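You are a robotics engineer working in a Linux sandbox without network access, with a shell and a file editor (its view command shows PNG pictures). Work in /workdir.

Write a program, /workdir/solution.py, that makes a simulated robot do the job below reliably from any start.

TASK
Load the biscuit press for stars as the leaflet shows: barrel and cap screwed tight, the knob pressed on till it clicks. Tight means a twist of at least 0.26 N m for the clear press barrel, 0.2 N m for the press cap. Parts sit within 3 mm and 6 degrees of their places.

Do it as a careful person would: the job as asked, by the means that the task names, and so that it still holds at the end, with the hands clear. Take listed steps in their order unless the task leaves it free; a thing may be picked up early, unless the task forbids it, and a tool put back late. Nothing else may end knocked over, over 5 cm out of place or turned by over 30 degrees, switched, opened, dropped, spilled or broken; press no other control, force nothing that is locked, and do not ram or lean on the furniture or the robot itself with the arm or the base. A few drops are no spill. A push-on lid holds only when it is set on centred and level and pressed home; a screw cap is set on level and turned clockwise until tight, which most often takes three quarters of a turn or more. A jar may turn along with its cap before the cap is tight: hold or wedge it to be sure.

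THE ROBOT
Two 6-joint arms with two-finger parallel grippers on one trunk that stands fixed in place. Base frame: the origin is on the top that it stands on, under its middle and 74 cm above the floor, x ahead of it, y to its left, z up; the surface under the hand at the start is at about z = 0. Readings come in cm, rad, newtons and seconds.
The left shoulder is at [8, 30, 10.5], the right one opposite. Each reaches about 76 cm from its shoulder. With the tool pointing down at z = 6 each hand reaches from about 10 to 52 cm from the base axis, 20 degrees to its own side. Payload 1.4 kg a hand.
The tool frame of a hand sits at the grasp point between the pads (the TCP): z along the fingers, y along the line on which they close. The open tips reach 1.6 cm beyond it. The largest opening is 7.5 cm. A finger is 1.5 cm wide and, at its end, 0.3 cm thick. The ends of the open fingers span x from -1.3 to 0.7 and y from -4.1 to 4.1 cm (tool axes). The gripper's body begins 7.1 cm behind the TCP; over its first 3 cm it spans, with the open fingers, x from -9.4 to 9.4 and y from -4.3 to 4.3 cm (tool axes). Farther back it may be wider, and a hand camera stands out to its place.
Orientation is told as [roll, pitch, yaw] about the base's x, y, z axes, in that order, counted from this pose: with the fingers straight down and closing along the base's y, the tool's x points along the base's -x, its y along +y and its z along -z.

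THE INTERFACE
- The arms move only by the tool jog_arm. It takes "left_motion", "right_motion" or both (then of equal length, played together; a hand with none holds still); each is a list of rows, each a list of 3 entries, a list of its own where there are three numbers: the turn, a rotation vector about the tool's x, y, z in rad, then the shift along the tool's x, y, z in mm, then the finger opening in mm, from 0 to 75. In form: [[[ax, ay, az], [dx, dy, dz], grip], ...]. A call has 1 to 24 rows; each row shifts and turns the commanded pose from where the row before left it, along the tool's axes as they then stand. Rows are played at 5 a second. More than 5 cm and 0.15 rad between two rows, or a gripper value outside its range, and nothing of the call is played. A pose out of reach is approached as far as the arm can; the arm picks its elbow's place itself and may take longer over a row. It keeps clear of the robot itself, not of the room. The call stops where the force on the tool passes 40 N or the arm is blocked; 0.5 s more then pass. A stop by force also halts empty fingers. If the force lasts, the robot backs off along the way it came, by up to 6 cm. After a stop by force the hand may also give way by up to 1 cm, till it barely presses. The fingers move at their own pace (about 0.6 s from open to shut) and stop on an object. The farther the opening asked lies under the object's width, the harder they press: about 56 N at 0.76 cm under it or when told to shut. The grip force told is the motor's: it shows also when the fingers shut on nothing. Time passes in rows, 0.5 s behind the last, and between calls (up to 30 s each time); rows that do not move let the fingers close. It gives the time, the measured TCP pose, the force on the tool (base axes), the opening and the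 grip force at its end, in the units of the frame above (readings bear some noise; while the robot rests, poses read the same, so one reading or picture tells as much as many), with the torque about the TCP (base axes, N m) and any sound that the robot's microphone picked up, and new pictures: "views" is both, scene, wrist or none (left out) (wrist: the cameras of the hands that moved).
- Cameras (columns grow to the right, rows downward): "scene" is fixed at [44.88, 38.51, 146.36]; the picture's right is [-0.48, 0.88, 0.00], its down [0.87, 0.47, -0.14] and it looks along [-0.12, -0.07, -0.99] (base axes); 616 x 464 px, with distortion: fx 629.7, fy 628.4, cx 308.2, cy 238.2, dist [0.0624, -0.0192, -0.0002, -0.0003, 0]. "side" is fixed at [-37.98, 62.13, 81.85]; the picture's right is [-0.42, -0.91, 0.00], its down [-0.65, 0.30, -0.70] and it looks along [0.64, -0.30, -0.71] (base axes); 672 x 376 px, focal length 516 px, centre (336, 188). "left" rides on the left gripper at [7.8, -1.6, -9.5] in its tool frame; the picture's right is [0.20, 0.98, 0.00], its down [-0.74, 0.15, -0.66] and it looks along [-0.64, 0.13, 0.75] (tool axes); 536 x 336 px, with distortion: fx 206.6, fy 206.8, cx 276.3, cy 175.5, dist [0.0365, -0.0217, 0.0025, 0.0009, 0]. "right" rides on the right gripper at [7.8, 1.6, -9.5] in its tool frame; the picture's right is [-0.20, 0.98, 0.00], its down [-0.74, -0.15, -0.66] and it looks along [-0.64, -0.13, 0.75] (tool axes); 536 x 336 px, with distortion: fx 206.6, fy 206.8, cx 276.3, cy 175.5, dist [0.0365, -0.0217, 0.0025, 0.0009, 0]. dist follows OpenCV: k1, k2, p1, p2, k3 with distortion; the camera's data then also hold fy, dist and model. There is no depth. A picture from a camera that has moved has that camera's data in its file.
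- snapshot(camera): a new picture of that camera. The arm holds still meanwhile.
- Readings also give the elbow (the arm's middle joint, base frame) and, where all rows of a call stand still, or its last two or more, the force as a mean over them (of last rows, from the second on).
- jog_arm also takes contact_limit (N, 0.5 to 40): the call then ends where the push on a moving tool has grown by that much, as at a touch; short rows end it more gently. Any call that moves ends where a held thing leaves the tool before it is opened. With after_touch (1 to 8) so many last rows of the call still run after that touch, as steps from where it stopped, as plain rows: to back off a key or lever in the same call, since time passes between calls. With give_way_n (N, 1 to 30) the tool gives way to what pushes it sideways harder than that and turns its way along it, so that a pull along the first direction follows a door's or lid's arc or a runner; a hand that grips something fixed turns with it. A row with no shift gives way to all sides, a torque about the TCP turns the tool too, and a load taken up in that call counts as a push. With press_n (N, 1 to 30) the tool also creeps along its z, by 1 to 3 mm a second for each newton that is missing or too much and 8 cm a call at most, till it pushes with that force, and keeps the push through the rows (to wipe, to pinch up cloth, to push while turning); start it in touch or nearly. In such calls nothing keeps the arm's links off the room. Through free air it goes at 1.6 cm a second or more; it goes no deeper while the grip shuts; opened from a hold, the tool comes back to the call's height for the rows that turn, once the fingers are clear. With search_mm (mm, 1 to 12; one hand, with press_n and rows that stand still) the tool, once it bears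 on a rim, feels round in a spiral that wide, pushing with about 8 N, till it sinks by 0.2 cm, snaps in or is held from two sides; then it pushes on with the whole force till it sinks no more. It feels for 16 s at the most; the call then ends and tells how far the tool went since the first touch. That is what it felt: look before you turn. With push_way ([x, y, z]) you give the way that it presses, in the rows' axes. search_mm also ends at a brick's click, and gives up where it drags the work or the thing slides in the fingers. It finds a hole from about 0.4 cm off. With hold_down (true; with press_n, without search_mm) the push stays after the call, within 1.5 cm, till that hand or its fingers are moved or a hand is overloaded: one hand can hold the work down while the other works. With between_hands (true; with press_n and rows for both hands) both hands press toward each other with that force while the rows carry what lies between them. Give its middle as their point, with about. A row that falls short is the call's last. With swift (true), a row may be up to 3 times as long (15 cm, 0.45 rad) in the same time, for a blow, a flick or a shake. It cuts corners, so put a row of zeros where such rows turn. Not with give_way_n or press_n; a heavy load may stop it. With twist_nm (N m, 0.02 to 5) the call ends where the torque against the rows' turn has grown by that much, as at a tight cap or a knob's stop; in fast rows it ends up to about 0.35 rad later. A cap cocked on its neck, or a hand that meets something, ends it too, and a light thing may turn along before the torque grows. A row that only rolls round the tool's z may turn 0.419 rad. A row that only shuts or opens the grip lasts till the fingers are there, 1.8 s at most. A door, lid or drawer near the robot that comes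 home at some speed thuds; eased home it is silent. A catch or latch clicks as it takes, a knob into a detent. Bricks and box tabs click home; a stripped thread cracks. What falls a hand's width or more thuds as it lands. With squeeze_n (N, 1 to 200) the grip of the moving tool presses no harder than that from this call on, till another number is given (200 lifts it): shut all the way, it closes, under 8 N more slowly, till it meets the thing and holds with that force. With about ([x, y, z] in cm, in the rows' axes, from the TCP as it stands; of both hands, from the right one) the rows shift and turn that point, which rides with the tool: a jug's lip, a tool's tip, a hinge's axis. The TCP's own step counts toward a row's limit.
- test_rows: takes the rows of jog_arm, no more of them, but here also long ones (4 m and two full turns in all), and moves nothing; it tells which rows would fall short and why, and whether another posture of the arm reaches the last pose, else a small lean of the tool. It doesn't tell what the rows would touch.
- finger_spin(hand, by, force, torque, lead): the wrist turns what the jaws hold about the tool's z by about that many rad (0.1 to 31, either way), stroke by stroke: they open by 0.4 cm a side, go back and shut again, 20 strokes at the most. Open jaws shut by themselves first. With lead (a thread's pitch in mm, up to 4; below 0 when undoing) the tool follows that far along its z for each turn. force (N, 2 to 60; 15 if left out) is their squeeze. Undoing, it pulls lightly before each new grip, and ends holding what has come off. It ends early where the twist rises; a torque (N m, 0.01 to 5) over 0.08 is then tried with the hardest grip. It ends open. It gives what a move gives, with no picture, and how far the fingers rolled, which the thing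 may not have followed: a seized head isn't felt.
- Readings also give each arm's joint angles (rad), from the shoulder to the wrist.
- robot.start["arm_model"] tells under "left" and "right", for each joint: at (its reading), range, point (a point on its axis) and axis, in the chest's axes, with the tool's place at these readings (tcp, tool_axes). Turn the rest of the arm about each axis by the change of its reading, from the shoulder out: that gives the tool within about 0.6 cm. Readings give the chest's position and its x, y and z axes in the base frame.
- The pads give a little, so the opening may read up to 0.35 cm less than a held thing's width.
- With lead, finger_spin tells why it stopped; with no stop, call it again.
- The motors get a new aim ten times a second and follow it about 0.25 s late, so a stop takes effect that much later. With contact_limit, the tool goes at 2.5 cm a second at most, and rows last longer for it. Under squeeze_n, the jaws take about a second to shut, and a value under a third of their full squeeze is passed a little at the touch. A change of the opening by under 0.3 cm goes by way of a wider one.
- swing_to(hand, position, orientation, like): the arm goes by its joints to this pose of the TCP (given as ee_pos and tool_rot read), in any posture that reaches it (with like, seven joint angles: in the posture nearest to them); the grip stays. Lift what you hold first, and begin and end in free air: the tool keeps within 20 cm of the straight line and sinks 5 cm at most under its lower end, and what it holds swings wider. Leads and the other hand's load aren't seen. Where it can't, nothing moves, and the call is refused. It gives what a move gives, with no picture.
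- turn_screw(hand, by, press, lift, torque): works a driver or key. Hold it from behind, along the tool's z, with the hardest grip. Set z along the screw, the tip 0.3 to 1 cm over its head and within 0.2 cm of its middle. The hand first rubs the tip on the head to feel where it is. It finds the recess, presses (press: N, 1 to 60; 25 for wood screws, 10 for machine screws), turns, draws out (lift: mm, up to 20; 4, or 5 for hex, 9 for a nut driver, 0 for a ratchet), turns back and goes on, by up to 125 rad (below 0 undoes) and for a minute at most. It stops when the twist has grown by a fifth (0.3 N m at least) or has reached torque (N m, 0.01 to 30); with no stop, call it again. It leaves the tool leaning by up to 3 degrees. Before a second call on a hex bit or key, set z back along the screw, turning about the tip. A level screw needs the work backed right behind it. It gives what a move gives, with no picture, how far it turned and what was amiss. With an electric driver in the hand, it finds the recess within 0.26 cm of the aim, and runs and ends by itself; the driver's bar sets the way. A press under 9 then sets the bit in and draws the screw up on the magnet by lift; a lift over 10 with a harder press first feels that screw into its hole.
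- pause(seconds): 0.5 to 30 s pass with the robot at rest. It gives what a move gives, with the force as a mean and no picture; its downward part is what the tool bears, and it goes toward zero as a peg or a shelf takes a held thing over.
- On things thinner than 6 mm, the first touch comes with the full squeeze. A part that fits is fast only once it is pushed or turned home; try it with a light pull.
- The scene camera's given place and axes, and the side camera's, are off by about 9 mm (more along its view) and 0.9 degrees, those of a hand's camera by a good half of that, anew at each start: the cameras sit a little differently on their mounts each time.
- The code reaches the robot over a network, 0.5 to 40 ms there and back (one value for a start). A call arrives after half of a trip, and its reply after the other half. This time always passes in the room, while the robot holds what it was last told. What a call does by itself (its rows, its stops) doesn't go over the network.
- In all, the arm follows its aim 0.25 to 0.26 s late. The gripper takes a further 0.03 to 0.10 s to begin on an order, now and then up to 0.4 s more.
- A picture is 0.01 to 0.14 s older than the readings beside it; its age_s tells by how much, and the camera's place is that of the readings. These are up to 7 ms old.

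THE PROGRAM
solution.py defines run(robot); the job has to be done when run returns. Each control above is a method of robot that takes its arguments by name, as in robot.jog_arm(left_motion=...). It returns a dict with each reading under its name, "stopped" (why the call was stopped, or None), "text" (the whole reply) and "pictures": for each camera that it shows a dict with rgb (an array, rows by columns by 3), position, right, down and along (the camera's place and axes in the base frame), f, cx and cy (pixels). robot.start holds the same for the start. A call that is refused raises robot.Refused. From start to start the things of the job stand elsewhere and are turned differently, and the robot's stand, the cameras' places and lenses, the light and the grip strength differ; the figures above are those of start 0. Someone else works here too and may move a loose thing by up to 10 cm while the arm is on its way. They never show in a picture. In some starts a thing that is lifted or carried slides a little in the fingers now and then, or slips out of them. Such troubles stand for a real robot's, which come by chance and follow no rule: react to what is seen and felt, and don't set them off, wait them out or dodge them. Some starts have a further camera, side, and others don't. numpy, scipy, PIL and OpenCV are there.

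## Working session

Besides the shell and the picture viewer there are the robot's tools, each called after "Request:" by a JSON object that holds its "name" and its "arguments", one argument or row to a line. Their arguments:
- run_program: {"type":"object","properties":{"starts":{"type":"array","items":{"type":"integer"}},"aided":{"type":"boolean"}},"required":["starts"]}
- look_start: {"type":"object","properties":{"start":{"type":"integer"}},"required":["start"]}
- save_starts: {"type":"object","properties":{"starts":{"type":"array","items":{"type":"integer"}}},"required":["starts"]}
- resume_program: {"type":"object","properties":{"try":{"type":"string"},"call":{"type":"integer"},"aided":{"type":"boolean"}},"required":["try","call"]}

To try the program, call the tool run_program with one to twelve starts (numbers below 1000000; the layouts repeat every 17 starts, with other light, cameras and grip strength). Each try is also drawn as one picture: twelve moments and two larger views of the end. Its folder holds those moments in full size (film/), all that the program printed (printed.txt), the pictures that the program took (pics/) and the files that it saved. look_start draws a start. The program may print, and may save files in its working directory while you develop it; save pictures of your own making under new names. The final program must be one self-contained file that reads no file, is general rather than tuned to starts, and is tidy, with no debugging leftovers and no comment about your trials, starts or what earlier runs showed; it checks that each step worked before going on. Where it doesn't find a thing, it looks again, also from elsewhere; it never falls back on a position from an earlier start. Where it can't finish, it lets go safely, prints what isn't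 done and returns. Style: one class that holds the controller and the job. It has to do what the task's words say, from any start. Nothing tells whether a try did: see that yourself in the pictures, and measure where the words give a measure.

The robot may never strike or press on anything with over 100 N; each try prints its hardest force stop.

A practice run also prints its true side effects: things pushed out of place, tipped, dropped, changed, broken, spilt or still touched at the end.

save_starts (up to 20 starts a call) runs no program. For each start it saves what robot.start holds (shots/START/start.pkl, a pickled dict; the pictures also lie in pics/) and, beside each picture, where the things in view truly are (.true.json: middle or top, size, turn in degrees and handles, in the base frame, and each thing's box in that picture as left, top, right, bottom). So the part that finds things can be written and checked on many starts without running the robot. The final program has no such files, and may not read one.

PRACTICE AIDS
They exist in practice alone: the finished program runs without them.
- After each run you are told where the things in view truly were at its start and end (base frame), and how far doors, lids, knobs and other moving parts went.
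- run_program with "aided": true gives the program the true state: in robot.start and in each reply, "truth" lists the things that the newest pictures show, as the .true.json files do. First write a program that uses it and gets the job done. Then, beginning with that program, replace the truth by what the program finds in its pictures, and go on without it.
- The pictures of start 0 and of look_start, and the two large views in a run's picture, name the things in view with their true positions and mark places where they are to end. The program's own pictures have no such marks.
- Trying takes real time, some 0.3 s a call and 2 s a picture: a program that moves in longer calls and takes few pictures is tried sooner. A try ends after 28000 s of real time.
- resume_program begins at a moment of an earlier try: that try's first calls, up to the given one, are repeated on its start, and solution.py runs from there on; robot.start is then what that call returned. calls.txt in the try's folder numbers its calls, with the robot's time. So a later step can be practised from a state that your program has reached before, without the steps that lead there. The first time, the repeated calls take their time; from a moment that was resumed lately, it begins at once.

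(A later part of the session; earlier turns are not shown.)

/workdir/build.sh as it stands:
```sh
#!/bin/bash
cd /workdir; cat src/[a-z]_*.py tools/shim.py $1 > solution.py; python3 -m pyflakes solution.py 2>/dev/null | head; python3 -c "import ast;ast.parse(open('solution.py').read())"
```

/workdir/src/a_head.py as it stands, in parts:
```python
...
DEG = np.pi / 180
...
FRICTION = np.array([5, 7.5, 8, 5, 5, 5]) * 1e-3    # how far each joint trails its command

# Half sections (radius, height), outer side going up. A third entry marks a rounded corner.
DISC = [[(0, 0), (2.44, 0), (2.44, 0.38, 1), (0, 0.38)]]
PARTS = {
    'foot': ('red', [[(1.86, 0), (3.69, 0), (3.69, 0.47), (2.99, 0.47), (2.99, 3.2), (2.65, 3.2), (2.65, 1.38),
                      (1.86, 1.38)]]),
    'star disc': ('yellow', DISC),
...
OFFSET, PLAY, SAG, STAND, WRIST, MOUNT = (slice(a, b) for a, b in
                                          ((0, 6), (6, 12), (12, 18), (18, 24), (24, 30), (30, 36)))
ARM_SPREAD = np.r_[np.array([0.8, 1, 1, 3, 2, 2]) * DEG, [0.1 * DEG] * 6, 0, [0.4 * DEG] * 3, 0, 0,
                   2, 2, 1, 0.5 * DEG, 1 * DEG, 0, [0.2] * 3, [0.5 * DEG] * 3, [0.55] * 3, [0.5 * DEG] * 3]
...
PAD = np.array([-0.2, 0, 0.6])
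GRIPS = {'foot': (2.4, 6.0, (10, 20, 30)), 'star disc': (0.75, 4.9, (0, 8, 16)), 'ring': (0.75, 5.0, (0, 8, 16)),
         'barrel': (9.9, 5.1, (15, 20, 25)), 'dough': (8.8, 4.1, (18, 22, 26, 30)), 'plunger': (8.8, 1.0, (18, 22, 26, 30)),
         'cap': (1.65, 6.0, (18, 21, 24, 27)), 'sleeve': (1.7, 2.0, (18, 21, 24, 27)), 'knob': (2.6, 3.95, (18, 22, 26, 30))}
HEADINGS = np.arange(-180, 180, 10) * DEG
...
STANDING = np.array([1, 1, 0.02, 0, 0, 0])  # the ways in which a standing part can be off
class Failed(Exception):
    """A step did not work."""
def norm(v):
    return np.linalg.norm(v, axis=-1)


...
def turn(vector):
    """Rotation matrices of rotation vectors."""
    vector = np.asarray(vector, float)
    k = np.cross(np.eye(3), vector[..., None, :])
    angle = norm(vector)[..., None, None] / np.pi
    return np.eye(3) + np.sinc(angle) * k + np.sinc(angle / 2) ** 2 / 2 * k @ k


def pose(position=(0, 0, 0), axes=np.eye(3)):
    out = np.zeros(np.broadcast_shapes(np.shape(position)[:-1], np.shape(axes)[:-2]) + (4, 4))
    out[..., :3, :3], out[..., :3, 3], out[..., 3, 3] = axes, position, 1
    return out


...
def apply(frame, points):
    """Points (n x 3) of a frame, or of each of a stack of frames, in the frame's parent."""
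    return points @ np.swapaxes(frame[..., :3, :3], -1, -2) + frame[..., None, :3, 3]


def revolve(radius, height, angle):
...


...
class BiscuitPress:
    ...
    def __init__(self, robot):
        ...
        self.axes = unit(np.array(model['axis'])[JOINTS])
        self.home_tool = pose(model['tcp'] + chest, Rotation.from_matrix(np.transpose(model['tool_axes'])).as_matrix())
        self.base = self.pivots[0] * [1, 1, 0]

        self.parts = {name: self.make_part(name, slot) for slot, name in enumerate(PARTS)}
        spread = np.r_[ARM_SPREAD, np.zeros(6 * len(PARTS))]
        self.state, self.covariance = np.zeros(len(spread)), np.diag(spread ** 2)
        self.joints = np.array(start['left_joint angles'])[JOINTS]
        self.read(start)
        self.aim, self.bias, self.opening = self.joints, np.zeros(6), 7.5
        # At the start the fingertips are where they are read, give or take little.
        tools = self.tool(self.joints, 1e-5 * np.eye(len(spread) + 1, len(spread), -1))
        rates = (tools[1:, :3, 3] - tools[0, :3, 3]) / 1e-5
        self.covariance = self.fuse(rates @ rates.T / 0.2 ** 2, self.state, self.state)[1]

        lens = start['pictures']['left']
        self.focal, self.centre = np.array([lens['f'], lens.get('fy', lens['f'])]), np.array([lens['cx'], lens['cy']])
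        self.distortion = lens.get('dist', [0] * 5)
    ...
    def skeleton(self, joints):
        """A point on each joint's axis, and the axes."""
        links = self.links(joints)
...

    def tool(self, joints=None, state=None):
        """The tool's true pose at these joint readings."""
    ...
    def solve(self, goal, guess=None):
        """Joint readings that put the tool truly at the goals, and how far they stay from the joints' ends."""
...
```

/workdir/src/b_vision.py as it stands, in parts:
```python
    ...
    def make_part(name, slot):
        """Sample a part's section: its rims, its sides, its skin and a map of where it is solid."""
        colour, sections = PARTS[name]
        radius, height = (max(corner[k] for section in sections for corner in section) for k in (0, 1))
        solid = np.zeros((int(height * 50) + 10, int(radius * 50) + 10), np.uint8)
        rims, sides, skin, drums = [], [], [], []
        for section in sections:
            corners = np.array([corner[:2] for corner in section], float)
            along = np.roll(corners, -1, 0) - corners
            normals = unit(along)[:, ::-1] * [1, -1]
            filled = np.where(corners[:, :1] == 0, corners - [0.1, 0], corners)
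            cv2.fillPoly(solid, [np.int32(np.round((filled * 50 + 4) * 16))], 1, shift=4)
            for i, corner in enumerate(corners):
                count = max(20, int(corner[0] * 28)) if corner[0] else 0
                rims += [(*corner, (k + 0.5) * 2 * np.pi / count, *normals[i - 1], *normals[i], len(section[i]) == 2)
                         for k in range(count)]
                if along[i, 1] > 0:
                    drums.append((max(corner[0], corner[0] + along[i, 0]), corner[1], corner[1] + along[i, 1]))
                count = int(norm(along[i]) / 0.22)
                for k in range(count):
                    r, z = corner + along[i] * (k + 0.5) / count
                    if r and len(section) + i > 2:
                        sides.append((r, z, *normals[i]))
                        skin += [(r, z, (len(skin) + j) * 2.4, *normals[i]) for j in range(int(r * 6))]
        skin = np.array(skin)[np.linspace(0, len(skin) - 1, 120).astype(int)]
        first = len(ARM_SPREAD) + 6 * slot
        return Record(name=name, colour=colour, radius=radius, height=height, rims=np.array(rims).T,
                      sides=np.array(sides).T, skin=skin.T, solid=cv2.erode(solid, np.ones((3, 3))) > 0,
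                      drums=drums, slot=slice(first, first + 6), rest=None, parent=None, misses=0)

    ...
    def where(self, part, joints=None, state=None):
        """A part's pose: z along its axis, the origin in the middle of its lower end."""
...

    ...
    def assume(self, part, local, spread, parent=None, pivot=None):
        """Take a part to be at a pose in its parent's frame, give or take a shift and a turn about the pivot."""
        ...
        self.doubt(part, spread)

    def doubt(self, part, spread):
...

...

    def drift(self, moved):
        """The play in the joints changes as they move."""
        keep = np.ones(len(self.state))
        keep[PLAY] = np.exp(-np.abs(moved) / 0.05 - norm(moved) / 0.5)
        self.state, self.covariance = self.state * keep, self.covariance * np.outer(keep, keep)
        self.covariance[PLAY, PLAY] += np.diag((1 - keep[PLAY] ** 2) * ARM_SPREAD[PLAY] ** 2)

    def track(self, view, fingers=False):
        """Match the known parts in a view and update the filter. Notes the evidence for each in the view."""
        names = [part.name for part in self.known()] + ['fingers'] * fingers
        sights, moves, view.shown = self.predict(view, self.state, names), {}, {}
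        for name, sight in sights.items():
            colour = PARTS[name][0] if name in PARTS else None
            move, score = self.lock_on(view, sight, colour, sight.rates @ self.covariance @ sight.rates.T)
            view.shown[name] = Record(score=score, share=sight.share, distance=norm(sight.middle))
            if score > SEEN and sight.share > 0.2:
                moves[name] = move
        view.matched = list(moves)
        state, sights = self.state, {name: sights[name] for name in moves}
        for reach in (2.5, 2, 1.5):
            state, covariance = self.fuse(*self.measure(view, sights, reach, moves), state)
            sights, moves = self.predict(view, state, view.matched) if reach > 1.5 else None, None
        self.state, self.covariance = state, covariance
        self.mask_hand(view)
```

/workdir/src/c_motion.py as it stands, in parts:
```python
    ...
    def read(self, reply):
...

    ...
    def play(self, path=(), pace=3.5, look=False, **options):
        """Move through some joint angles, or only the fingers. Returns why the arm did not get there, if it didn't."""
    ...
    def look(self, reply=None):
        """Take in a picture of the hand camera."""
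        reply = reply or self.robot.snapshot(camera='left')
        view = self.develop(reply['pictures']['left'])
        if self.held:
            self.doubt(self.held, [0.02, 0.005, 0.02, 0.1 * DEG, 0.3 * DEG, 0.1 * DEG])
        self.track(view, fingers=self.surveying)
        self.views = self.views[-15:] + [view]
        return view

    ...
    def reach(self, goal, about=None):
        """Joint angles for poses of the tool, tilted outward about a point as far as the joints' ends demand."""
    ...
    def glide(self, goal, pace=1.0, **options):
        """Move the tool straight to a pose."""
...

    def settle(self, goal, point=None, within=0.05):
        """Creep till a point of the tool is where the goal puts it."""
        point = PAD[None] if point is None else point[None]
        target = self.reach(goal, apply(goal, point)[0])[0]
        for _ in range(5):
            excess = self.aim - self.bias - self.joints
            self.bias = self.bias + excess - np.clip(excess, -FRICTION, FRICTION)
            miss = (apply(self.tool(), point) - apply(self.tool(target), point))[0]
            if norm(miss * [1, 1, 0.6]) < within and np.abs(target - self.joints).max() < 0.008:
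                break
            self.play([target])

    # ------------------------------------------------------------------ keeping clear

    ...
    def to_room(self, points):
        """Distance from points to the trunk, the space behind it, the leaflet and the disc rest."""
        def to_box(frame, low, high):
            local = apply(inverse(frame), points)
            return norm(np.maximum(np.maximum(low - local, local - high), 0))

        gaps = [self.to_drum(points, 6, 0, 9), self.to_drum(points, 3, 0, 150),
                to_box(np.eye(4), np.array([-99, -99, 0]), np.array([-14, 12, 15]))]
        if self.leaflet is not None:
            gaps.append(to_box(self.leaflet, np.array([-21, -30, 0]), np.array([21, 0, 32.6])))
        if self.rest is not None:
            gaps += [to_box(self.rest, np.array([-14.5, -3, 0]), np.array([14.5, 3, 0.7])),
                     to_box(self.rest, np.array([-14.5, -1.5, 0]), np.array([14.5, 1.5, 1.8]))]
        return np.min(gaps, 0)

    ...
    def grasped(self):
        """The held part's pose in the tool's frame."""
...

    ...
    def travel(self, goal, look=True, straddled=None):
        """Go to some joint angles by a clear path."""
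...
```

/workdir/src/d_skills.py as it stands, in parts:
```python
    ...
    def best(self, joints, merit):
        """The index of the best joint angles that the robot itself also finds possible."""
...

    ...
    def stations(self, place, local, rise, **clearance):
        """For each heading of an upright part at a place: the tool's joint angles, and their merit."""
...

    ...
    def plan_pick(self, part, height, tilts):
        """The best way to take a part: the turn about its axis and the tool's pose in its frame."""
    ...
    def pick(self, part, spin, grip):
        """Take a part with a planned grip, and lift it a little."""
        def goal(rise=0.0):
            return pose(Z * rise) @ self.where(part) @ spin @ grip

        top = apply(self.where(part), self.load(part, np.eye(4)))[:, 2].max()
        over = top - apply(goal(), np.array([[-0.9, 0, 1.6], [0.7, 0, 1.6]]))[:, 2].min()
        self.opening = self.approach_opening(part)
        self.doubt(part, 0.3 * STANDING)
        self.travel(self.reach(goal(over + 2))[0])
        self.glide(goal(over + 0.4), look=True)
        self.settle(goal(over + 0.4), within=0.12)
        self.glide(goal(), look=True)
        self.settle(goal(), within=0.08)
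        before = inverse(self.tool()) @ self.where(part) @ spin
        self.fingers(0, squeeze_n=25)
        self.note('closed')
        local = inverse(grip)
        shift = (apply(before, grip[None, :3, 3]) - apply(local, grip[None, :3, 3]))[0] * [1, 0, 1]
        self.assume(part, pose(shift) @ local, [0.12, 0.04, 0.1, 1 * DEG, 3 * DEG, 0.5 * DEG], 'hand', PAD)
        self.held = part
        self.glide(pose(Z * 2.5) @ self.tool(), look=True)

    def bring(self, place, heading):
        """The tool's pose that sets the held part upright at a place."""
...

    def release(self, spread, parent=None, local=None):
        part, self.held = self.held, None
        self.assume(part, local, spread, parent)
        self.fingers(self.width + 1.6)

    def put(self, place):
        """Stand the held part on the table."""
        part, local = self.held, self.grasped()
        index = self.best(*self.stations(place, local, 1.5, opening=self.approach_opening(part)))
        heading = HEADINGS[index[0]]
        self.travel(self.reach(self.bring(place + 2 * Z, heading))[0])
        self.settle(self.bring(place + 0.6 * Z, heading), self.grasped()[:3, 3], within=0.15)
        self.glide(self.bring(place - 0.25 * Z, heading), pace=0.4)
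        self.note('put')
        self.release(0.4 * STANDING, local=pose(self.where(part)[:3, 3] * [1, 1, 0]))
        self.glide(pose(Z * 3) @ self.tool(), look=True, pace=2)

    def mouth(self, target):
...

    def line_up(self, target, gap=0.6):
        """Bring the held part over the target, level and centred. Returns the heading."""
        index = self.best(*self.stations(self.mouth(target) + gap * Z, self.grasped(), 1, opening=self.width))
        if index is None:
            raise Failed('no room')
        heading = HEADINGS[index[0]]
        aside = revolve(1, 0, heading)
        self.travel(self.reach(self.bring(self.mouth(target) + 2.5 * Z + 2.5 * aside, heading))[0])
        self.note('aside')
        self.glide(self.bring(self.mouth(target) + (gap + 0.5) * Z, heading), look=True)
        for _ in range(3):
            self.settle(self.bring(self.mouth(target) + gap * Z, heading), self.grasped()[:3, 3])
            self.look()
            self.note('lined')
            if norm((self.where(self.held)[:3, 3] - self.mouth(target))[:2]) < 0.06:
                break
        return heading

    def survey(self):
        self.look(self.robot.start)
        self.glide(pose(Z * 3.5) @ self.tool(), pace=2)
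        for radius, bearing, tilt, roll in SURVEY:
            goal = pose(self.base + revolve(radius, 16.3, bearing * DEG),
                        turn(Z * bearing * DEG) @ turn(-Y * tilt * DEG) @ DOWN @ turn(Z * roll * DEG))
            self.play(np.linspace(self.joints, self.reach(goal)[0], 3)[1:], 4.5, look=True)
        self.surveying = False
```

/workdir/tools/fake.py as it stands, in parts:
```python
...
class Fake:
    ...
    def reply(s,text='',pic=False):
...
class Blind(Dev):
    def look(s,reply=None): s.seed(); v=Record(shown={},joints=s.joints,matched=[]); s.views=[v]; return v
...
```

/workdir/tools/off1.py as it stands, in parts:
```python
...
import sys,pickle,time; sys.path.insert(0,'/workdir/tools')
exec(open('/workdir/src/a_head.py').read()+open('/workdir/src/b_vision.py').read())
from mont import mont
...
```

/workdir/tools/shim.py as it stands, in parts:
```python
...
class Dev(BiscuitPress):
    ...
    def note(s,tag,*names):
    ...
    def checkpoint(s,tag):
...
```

View /workdir/out/m.png

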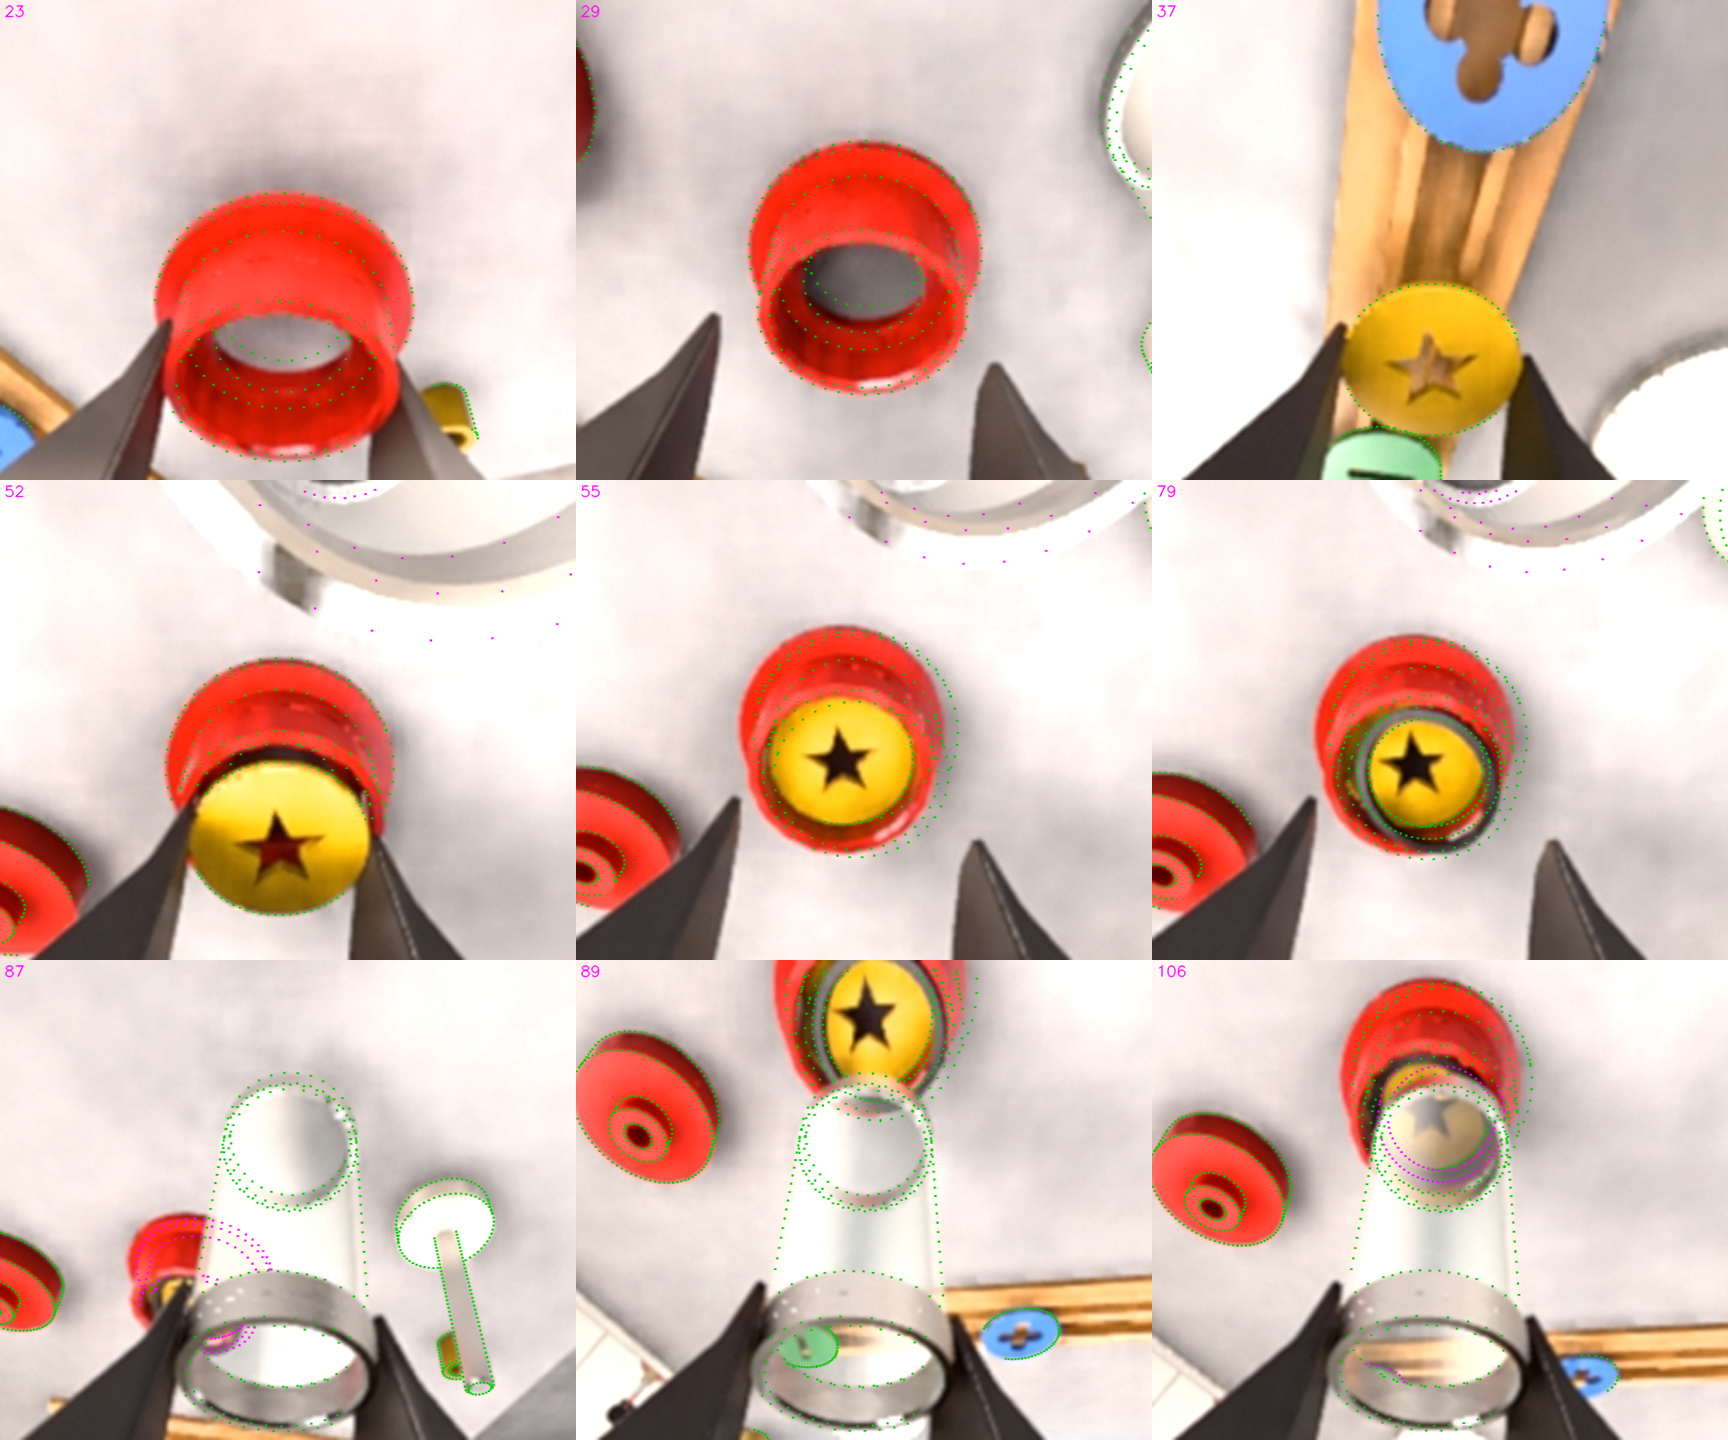

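```bash
cd /workdir && python3 - <<'E'
s=open('src/a_head.py').read()
s=s.replace("""[[(1.86, 0), (3.69, 0), (3.69, 0.47), (2.99, 0.47), (2.99, 3.2), (2.65, 3.2), (2.65, 1.38),
                      (1.86, 1.38)]]""","""[[(2.65, 0), (3.69, 0), (3.69, 0.47), (2.99, 0.47), (2.99, 3.2), (2.65, 3.2), (2.65, 1.6),
                      (1.87, 1.6), (1.87, 1.3), (2.65, 1.3)]]""")
s=s.replace("# Half sections","LASH = np.array([1.6, 0, 0, 0, 1.4, 0]) * 1e-3      # and how far its link trails the joint\n\n# Half sections").replace("command\n\nLASH","command\nLASH")
s=s.replace("        self.read(start)\n","        self.lash = np.zeros(6)\n        self.read(start)\n")
s=s.replace("'star disc': (0.75,","'star disc': (0.85,").replace("'ring': (0.75,","'ring': (0.85,")
open('src/a_head.py','w').write(s)
s=open('src/b_vision.py').read()
old=s[s.index("    def drift(self"):s.index("    def track(")]
new='''    def drift(self, moved):
        """The play in the joints changes as they move."""
        keep = np.ones(len(self.state))
        keep[PLAY] = np.exp(-np.abs(moved) / 0.03 - norm(moved) / 0.5)
        self.state[PLAY] -= self.lash
        self.state, self.covariance = self.state * keep, self.covariance * np.outer(keep, keep)
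        self.covariance[PLAY, PLAY] += np.diag((1 - keep[PLAY] ** 2) * ARM_SPREAD[PLAY] ** 2)
        self.lash = np.clip(self.lash - moved, -LASH, LASH)
        self.state[PLAY] += self.lash

'''
s=s.replace(old,new)
s=s.replace("if along[i, 1] > 0:","if along[i, 1] > 0 and corner[0] > 0:")
open('src/b_vision.py','w').write(s)
s=open('src/c_motion.py').read()
old=s[s.index("    def settle(self"):s.index("    # ------------------------------------------------------------------ keeping clear")]
new='''    def trim(self, point, place):
        """The turns of the base, the shoulder and the wrist's pitch that take a point of the tool to a place."""
        at, (pivots, axes), turns = apply(self.tool(), point[None])[0], self.skeleton(self.joints), np.zeros(6)
        turns[[0, 1, 3]] = np.linalg.solve(np.cross(axes, at - pivots)[[0, 1, 3]].T, place - at)
        return turns

    def shift(self, turns, **options):
        """Turn the joints a little, making up for what a load keeps them short of their aim."""
        excess = self.aim - self.bias - self.joints
        self.bias = self.bias + excess - np.clip(excess, -FRICTION, FRICTION)
        return self.play([self.joints + turns], **options)

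    def settle(self, point, place, fine=0.0017, height=True):
        """Creep till a point of the tool is at a place, or would get there by the shoulder alone.

        Every joint that moves adds its own stick and slip, so only those move that have to."""
        for count in range(7):
            turns = self.trim(point, place)
            turns *= np.abs(turns) > [fine, 3 * fine if height else np.inf, 0, fine, 0, 0]
            if not turns.any():
                break
            self.shift(0.85 * turns)
        return count == 0

'''
s=s.replace(old,new)
s=s.replace("to_box(self.rest, np.array([-14.5, -1.5, 0]), np.array([14.5, 1.5, 1.8]))","to_box(self.rest, np.array([-14.5, -1.2, 0]), np.array([14.5, 1.2, 1.8]))")
s=s.replace("""        self.track(view, fingers""","""        bearing = max(norm(np.array(self.reply['left_ft_force'])) - 4, 0)     # a push bends the arm
        self.covariance[PLAY, PLAY] += np.eye(6) * (0.1 * DEG * bearing) ** 2
        self.track(view, fingers""")
open('src/c_motion.py','w').write(s)
s=open('src/d_skills.py').read()
s=s.replace("""        self.settle(goal(over + 0.4), within=0.12)
        self.glide(goal(), look=True)
        self.settle(goal(), within=0.08)
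""","""        self.settle(PAD, apply(goal(over + 0.4), PAD[None])[0], fine=0.005)
        self.glide(goal(), look=True)
        self.settle(PAD, apply(goal(), PAD[None])[0], fine=0.0025 if part.height > 1 else 0.0012)
""")
s=s.replace("self.settle(self.bring(place + 0.6 * Z, heading), self.grasped()[:3, 3], within=0.15)","self.glide(self.bring(place + 0.6 * Z, heading))")
old=s[s.index("    def line_up("):s.index("    def survey(")]
new='''    def line_up(self, target, entry=0.0):
        """Hold the part level just over the target, so that the shoulder alone lowers it into the mouth."""
        index = self.best(*self.stations(self.mouth(target), self.grasped(), 1.5, opening=self.width, skip=[target.name]))
        if index is None:
            raise Failed('no room')
        heading = HEADINGS[index[0]]
        self.doubt(self.parts['foot'], 0.2 * STANDING)
        self.travel(self.reach(self.bring(self.mouth(target) + revolve(3, 2.5, heading), heading))[0])
        self.note('aside')
        self.glide(self.bring(self.mouth(target) + (1.3 + entry) * Z, heading), look=True)
        self.note('above')
        joints = self.reach(self.bring(self.mouth(target) + entry * Z, heading))[0]
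        self.shift(joints - self.joints - [0, 0.45 / (norm(self.mouth(target)[:2] - self.base[:2]) - 2), 0, 0, 0, 0], pace=1)
        for count in range(4):
            if self.settle(self.grasped()[:3, 3], self.mouth(target) + entry * Z, height=False) and count:
                break
            self.look()
            self.note('lined')
        return heading

    def enter(self, target, depth):
        self.shift(self.trim(self.grasped()[:3, 3], self.mouth(target) - depth * Z) * [0, 1, 0, 0, 0, 0], pace=0.25)

'''
s=s.replace(old,new)
s=s.replace("""        self.assume(part, local, spread, parent)
""","""        self.assume(part, local, spread, parent)
        self.doubt(self.parts['foot'], 0.2 * STANDING)
""")
open('src/d_skills.py','w').write(s)
E
cat > exp5.py <<'E'
SEED=True
def take(d,name,tilts=None):
    p=d.parts[name]; h,w,ts=GRIPS[name]; plan=d.plan_pick(p,h,np.array(tilts or ts)); d.pick(p,*plan); d.note('picked '+name); return p
def stroke(d,angle,**kw):
    T=d.tool(); c=d.where(d.parts['foot'])[:3,3]
    a=np.linspace(0,angle,2+int(abs(angle)/0.1))[1:]
    q,ok=d.reach(pose(c,turn(a[:,None]*Z))@pose(-c)@T)
    if 'press_n' in kw: kw['push_way']=(T[:3,:3].T@-Z).tolist()
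    return d.play(q[ok],**kw)
def experiment(d):
    d.survey()
    foot=take(d,'foot'); d.put(np.array([32,21,0.])); d.watch=['foot']; d.note('foot put')
    for n,z in (('star disc',1.6),('ring',2.0)):
        p=take(d,n); tips=apply(d.tool(),np.array([[-0.9,0,1.6],[0.7,0,1.6]]))[:,2].min(); e=d.where(p)[2,3]-tips+0.22
        h=d.line_up(foot,e); d.enter(foot,-e); d.note('low')
        d.release([.1,.1,.1,0,0,0],'foot',pose(Z*z)); d.glide(pose(Z*3)@d.tool(),look=True); d.note('released',n)
    p=take(d,'barrel'); h=d.line_up(foot); d.heading=h
    d.enter(foot,0.3); d.note('entered')
    d.glide(d.bring(d.mouth(foot)-1.2*Z,h),pace=.4,look=True); d.note('down')
    d.checkpoint('down')
    for k in range(4):
        stroke(d,-0.4,press_n=8,twist_nm=0.3,look=True); d.note('turn')
    d.checkpoint('turned')
E
./build.sh exp5.py; python3 tools/fake.py 1 2>&1 | cut -c1-150 | tail -4
```

```text
[64] turn t=82 tcp=[31.99 21.35 12.43] F=[0, 0, 0] T=[0, 0, 0] w=0.0 g=0 ['']
[65] turn t=84 tcp=[32.13 21.33 12.43] F=[0, 0, 0] T=[0, 0, 0] w=0.0 g=0 ['']
== checkpoint turned after call 65
1 57 41 83.5000000000004 3.30204176902771
```

Request:
{"name": "run_program", "arguments": {
  "starts": [1],
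  "aided": true
}}

```text
start 1: the program ran to its end; ended at 123 s after 103 calls; force stops 0; side effects: dp barrel is still touched; picture: runs/009_start1/film.png
truly, at the start (base frame, cm): press foot middle [36.0, 27.3, 1.6], turned -130.0 degrees; star disc middle [50.0, 19.6, 2.0], turned 178.0 degrees; sealing ring middle [50.5, 34.3, 2.0], turned 178.0 degrees; roll of chilled dough middle [66.8, 1.9, 4.5], turned -164.0 degrees; plunger middle [24.8, 30.7, 5.0], turned -170.0 degrees; brass stop sleeve middle [33.3, 35.7, 1.1], turned -46.0 degrees; clear press barrel middle [21.7, 22.5, 5.5], turned -151.0 degrees; press cap middle [33.5, 8.9, 1.4], turned 53.0 degrees; palm knob middle [12.4, 18.6, 1.7], turned -52.0 degrees; clover disc middle [50.3, 26.9, 2.0], turned 178.0 degrees; disc rest middle [50.2, 23.3, 0.9], turned 88.0 degrees; leaflet middle [39.8, -13.1, 13.3], turned -168.0 degrees; ribbon disc middle [49.8, 12.2, 2.0], turned 178.0 degrees; dough dish middle [63.0, 15.5, 0.5], turned -180.0 degrees
truly, at the end (base frame, cm): press foot middle [34.0, 18.3, 1.6], turned -162.0 degrees; star disc middle [34.1, 18.3, 1.8], turned -140.0 degrees; sealing ring middle [34.1, 18.4, 2.2], turned 96.0 degrees; roll of chilled dough middle [66.8, 1.9, 4.5], turned -164.0 degrees; plunger middle [24.8, 30.7, 5.0], turned -170.0 degrees; brass stop sleeve middle [33.3, 35.7, 1.1], turned -46.0 degrees; clear press barrel middle [34.1, 18.3, 8.5], turned 97.0 degrees; press cap middle [33.5, 8.9, 1.4], turned 53.0 degrees; palm knob middle [12.4, 18.6, 1.7], turned -52.0 degrees; leaflet middle [39.8, -13.1, 13.3], turned -168.0 degrees; ribbon disc middle [49.8, 12.2, 2.0], turned 178.0 degrees; disc rest middle [50.1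, 23.3, 0.9], turned 88.0 degrees; clover disc middle [50.3, 26.9, 2.0], turned 178.0 degrees; dough dish middle [63.0, 15.5, 0.5], turned -180.0 degrees
```

```bash
cd /workdir && cat $(ls -dt runs/* | head -1)/dev.txt | cut -c1-330
```

```text
[20] closed t=37 tcp=[35.77 27.17  2.93] F=[0.7, -0.5, 0.1] T=[-0.02, -0.02, 0.01] w=0.0 g=8.1
[21] picked foot t=39 tcp=[35.7  27.21  5.34] F=[-0.5, -0.9, -1.3] T=[-0.01, 0.0, 0.03] w=0.0 g=8.0
      foot: true [33.8, 19.0, 1.6] tilt 0 yaw -133.0 est-true [2.06 8.41 2.4 ] tilt 0.1 ev 0.00/0.7
[25] put t=43 tcp=[31.73 20.9   4.68] F=[-1.2, 1.1, 17.5] T=[0.0, 0.16, 0.01] w=0.0 g=8.2
[27] foot put t=45 tcp=[31.41 21.09  6.11] F=[0.3, 0.3, -0.5] T=[0.0, -0.01, -0.02] w=1.61 g=0.2
      foot: true [33.6, 19.0, 1.6] tilt 0 yaw -133.0 est-true [-0.2  0.1  0. ] tilt 0.0 ev 0.72/0.9
[38] closed t=58 tcp=[49.98 19.83  3.57] F=[2.6, -1.2, 1.2] T=[0.01, 0.0, 0.01] w=4.82 g=24.8
[39] picked star disc t=59 tcp=[50.11 19.77  6.83] F=[-2.2, 0.6, -0.6] T=[0.02, -0.04, -0.01] w=4.82 g=25.8
      star disc: true [50.3, 19.5, 5.3] tilt 1 yaw 178.0 est-true [-0.11  0.19  0.13] tilt 1.3 ev 0.82/0.7
      foot: true [33.6, 19.0, 1.6] tilt 0 yaw -133.0 est-true [-0.2   0.09  0.  ] tilt 0.0
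[41] aside t=62 tcp=[36.17 20.04  7.45] F=[1.2, 0.0, 0.1] T=[0.0, 0.0, -0.01] w=4.82 g=25.9
      star disc: true [36.5, 20.0, 5.9] tilt 2 yaw -112.0 est-true [-0.2   0.06  0.15] tilt 1.0 ev 0.86/0.7
      foot: true [33.6, 19.0, 1.6] tilt 0 yaw -133.0 est-true [-0.19  0.09 -0.  ] tilt 0.0 ev 0.78/0.9
[42] above t=64 tcp=[33.55 19.2   6.45] F=[0.4, 0.1, 0.6] T=[0.0, 0.01, 0.0] w=4.82 g=25.6
      star disc: true [33.9, 19.1, 5.0] tilt 2 yaw -111.0 est-true [-0.25  0.11  0.06] tilt 0.8 ev 0.97/0.7
      foot: true [33.6, 19.0, 1.6] tilt 0 yaw -133.0 est-true [-0.19  0.08 -0.  ] tilt 0.0 ev 0.70/0.6
[44] lined t=65 tcp=[33.41 19.09  5.58] F=[0.3, -0.2, 0.3] T=[0.04, 0.0, 0.01] w=4.82 g=26.0
      star disc: true [33.8, 19.0, 4.1] tilt 3 yaw -112.0 est-true [-0.27  0.08  0.1 ] tilt 1.5 ev 0.97/0.7
      foot: true [33.6, 19.0, 1.6] tilt 0 yaw -133.0 est-true [-0.19  0.08 -0.  ] tilt 0.0 ev 0.77/0.6
[45] low t=66 tcp=[33.3  19.05  5.27] F=[0.1, -1.2, 0.7] T=[0.02, 0.0, 0.01] w=4.82 g=24.9
[47] released t=68 tcp=[33.27 18.95  8.31] F=[-1.3, -0.2, 0.1] T=[0.01, -0.02, -0.02] w=6.42 g=0.1
      star disc: true [33.7, 19.0, 1.8] tilt 0 yaw -112.0 est-true [-0.19  0.06  0.04] tilt 0.0 ev 0.93/0.7
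      foot: true [33.6, 19.0, 1.6] tilt 0 yaw -133.0 est-true [-0.2   0.08 -0.  ] tilt 0.0 ev 0.81/0.8
[59] closed t=80 tcp=[50.23 34.28  3.42] F=[-1.2, -0.1, 0.3] T=[0.0, 0.01, 0.02] w=4.85 g=25.3
[60] picked ring t=82 tcp=[50.38 34.18  5.97] F=[-0.6, -0.5, -0.6] T=[0.0, -0.01, 0.02] w=4.85 g=25.6
      ring: true [50.6, 34.3, 4.6] tilt 0 yaw 177.0 est-true [-0.02  0.09  0.05] tilt 0.7 ev 0.96/0.8
      foot: true [33.6, 19.0, 1.6] tilt 0 yaw -133.0 est-true [-0.2   0.08 -0.  ] tilt 0.0
[62] aside t=84 tcp=[36.15 19.24  7.26] F=[0.8, 0.3, 0.0] T=[0.0, -0.02, -0.01] w=4.85 g=25.3
      ring: true [36.7, 19.1, 5.8] tilt 1 yaw 127.0 est-true [-0.23  0.13  0.13] tilt 0.2 ev 0.96/0.8
      foot: true [33.6, 19.0, 1.6] tilt 0 yaw -133.0 est-true [-0.19  0.11 -0.  ] tilt 0.0 ev 0.78/0.7
[63] above t=86 tcp=[33.02 19.02  6.34] F=[1.1, -0.6, 0.6] T=[0.0, 0.0, -0.03] w=4.85 g=25.3
      ring: true [33.5, 18.9, 4.9] tilt 1 yaw 126.0 est-true [-0.16  0.11  0.11] tilt 0.4 ev 0.89/0.8
      foot: true [33.6, 19.0, 1.6] tilt 0 yaw -133.0 est-true [-0.19  0.1  -0.  ] tilt 0.0 ev 0.78/0.6
[67] lined t=88 tcp=[33.16 19.01  5.35] F=[-0.5, -0.2, -0.4] T=[0.01, -0.04, 0.0] w=4.85 g=25.3
      ring: true [33.7, 18.9, 3.9] tilt 2 yaw 126.0 est-true [-0.2   0.09  0.12] tilt 1.3 ev 0.90/0.8
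      foot: true [33.6, 19.0, 1.6] tilt 0 yaw -133.0 est-true [-0.19  0.1  -0.  ] tilt 0.0 ev 0.74/0.5
[72] lined t=91 tcp=[33.11 19.15  5.27] F=[0.9, -0.3, -0.4] T=[-0.01, 0.01, 0.01] w=4.85 g=25.4
      ring: true [33.7, 19.0, 3.9] tilt 1 yaw 126.0 est-true [-0.26  0.13  0.04] tilt 1.0 ev 0.89/0.8
      foot: true [33.6, 19.0, 1.6] tilt 0 yaw -133.0 est-true [-0.19  0.09 -0.  ] tilt 0.0 ev 0.78/0.5
[73] low t=92 tcp=[33.06 19.16  5.28] F=[0.1, 0.9, 0.0] T=[0.01, -0.03, -0.02] w=4.85 g=25.3
[75] released t=95 tcp=[32.66 19.26  8.16] F=[0.0, 0.2, 0.2] T=[-0.01, -0.03, -0.03] w=6.43 g=0.1
      ring: true [33.6, 19.0, 2.2] tilt 0 yaw 125.0 est-true [-0.18  0.12  0.03] tilt 0.0 ev 0.78/0.8
      foot: true [33.6, 19.0, 1.6] tilt 0 yaw -133.0 est-true [-0.2   0.09 -0.  ] tilt 0.0 ev 0.82/0.7
[86] closed t=105 tcp=[21.2  22.74 10.33] F=[-0.5, -0.4, 0.3] T=[0.03, 0.02, 0.03] w=5.1 g=24.8
[87] picked barrel t=107 tcp=[21.08 22.8  12.61] F=[-0.3, 0.6, -3.0] T=[0.0, -0.03, 0.04] w=5.1 g=24.7
      barrel: true [21.6, 22.6, 7.8] tilt 0 yaw -151.0 est-true [-0.23  0.19 -0.05] tilt 0.6 ev 0.53/0.9
      foot: true [33.6, 19.0, 1.6] tilt 0 yaw -133.0 est-true [-0.2  0.1 -0. ] tilt 0.0 ev 0.39/0.4
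[89] aside t=109 tcp=[35.96 18.24 15.95] F=[-1.8, -0.4, -1.4] T=[-0.02, -0.01, -0.03] w=5.1 g=25.2
      barrel: true [36.5, 18.0, 11.1] tilt 1 yaw -171.0 est-true [-0.19  0.16 -0.01] tilt 0.4 ev 0.54/0.9
      foot: true [33.6, 19.0, 1.6] tilt 0 yaw -133.0 est-true [-0.2   0.13 -0.  ] tilt 0.0 ev 0.60/0.3
[90] above t=110 tcp=[32.95 19.34 14.6 ] F=[1.9, -0.2, -0.3] T=[0.01, 0.01, 0.03] w=5.1 g=25.3
      barrel: true [33.4, 19.1, 9.7] tilt 1 yaw -171.0 est-true [-0.16  0.2   0.04] tilt 0.6 ev 0.59/0.9
      foot: true [33.6, 19.0, 1.6] tilt 0 yaw -133.0 est-true [-0.19  0.13 -0.  ] tilt 0.0 ev 0.65/0.6
[95] lined t=114 tcp=[32.94 19.23 13.86] F=[-0.6, 0.3, -0.4] T=[-0.02, -0.02, 0.0] w=5.1 g=25.1
      barrel: true [33.5, 18.9, 9.0] tilt 1 yaw -171.0 est-true [-0.16  0.2   0.  ] tilt 1.1 ev 0.62/0.9
      foot: true [33.6, 19.0, 1.6] tilt 0 yaw -133.0 est-true [-0.19  0.13 -0.  ] tilt 0.0 ev 0.61/0.6
[97] lined t=114 tcp=[32.95 19.26 13.86] F=[-1.0, 0.0, -0.5] T=[0.03, 0.01, -0.02] w=5.1 g=25.4
      barrel: true [33.5, 18.9, 9.0] tilt 1 yaw -171.0 est-true [-0.15  0.23  0.  ] tilt 1.0 ev 0.63/0.9
      foot: true [33.6, 19.0, 1.6] tilt 0 yaw -133.0 est-true [-0.19  0.14 -0.  ] tilt 0.0 ev 0.64/0.6
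[98] entered t=116 tcp=[33.02 19.23 13.32] F=[-0.9, 0.1, 0.6] T=[-0.06, -0.02, -0.02] w=5.1 g=25.1
[99] down t=117 tcp=[33.03 19.22 13.34] F=[-1.0, 1.0, 8.3] T=[-0.08, 0.09, -0.01] w=5.1 g=24.9
      barrel: true [33.5, 19.0, 8.5] tilt 0 yaw -171.0 est-true [-0.1   0.11 -0.01] tilt 0.6 ev 0.59/0.9
      foot: true [33.5, 19.0, 1.6] tilt 0 yaw -133.0 est-true [-0.1   0.14 -0.  ] tilt 0.0 ev 0.55/0.7
== checkpoint down after call 99
[100] turn t=119 tcp=[33.22 19.39 13.37] F=[0.0, 0.4, 6.4] T=[-0.06, 0.15, 0.03] w=5.1 g=24.9
      barrel: true [33.8, 18.6, 8.5] tilt 0 yaw 166.0 est-true [-0.18  0.39  0.04] tilt 2.2 ev 0.55/0.8
      foot: true [33.8, 18.6, 1.6] tilt 0 yaw -155.0 est-true [-0.4   0.52  0.  ] tilt 0.0 ev 0.53/0.6
[101] turn t=120 tcp=[33.44 19.21 13.32] F=[-1.2, 0.9, 5.4] T=[-0.08, 0.18, 0.0] w=5.1 g=25.3
      barrel: true [34.0, 18.3, 8.5] tilt 0 yaw 144.0 est-true [-0.3   0.39 -0.  ] tilt 2.2 ev 0.56/0.9
      foot: true [34.0, 18.3, 1.6] tilt 0 yaw -162.0 est-true [-0.6   0.82  0.01] tilt 0.0 ev 0.54/0.6
[102] turn t=121 tcp=[33.53 19.27 13.21] F=[-1.6, -0.3, 8.3] T=[-0.05, -0.03, 0.06] w=5.1 g=24.5
      barrel: true [34.0, 18.3, 8.5] tilt 0 yaw 121.0 est-true [-0.42  0.34 -0.13] tilt 2.6 ev 0.59/0.8
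      foot: true [34.0, 18.3, 1.6] tilt 0 yaw -162.0 est-true [-0.6   0.82  0.01] tilt 0.0 ev 0.50/0.6
[103] turn t=123 tcp=[33.56 19.36 13.09] F=[-1.8, 0.1, 7.1] T=[-0.04, -0.14, 0.06] w=5.1 g=24.4
      barrel: true [34.1, 18.3, 8.5] tilt 0 yaw 97.0 est-true [-0.7   0.45 -0.28] tilt 2.7 ev 0.58/0.8
      foot: true [34.0, 18.3, 1.6] tilt 0 yaw -162.0 est-true [-0.59  0.81  0.  ] tilt 0.0 ev 0.47/0.6
== checkpoint turned after call 103
```

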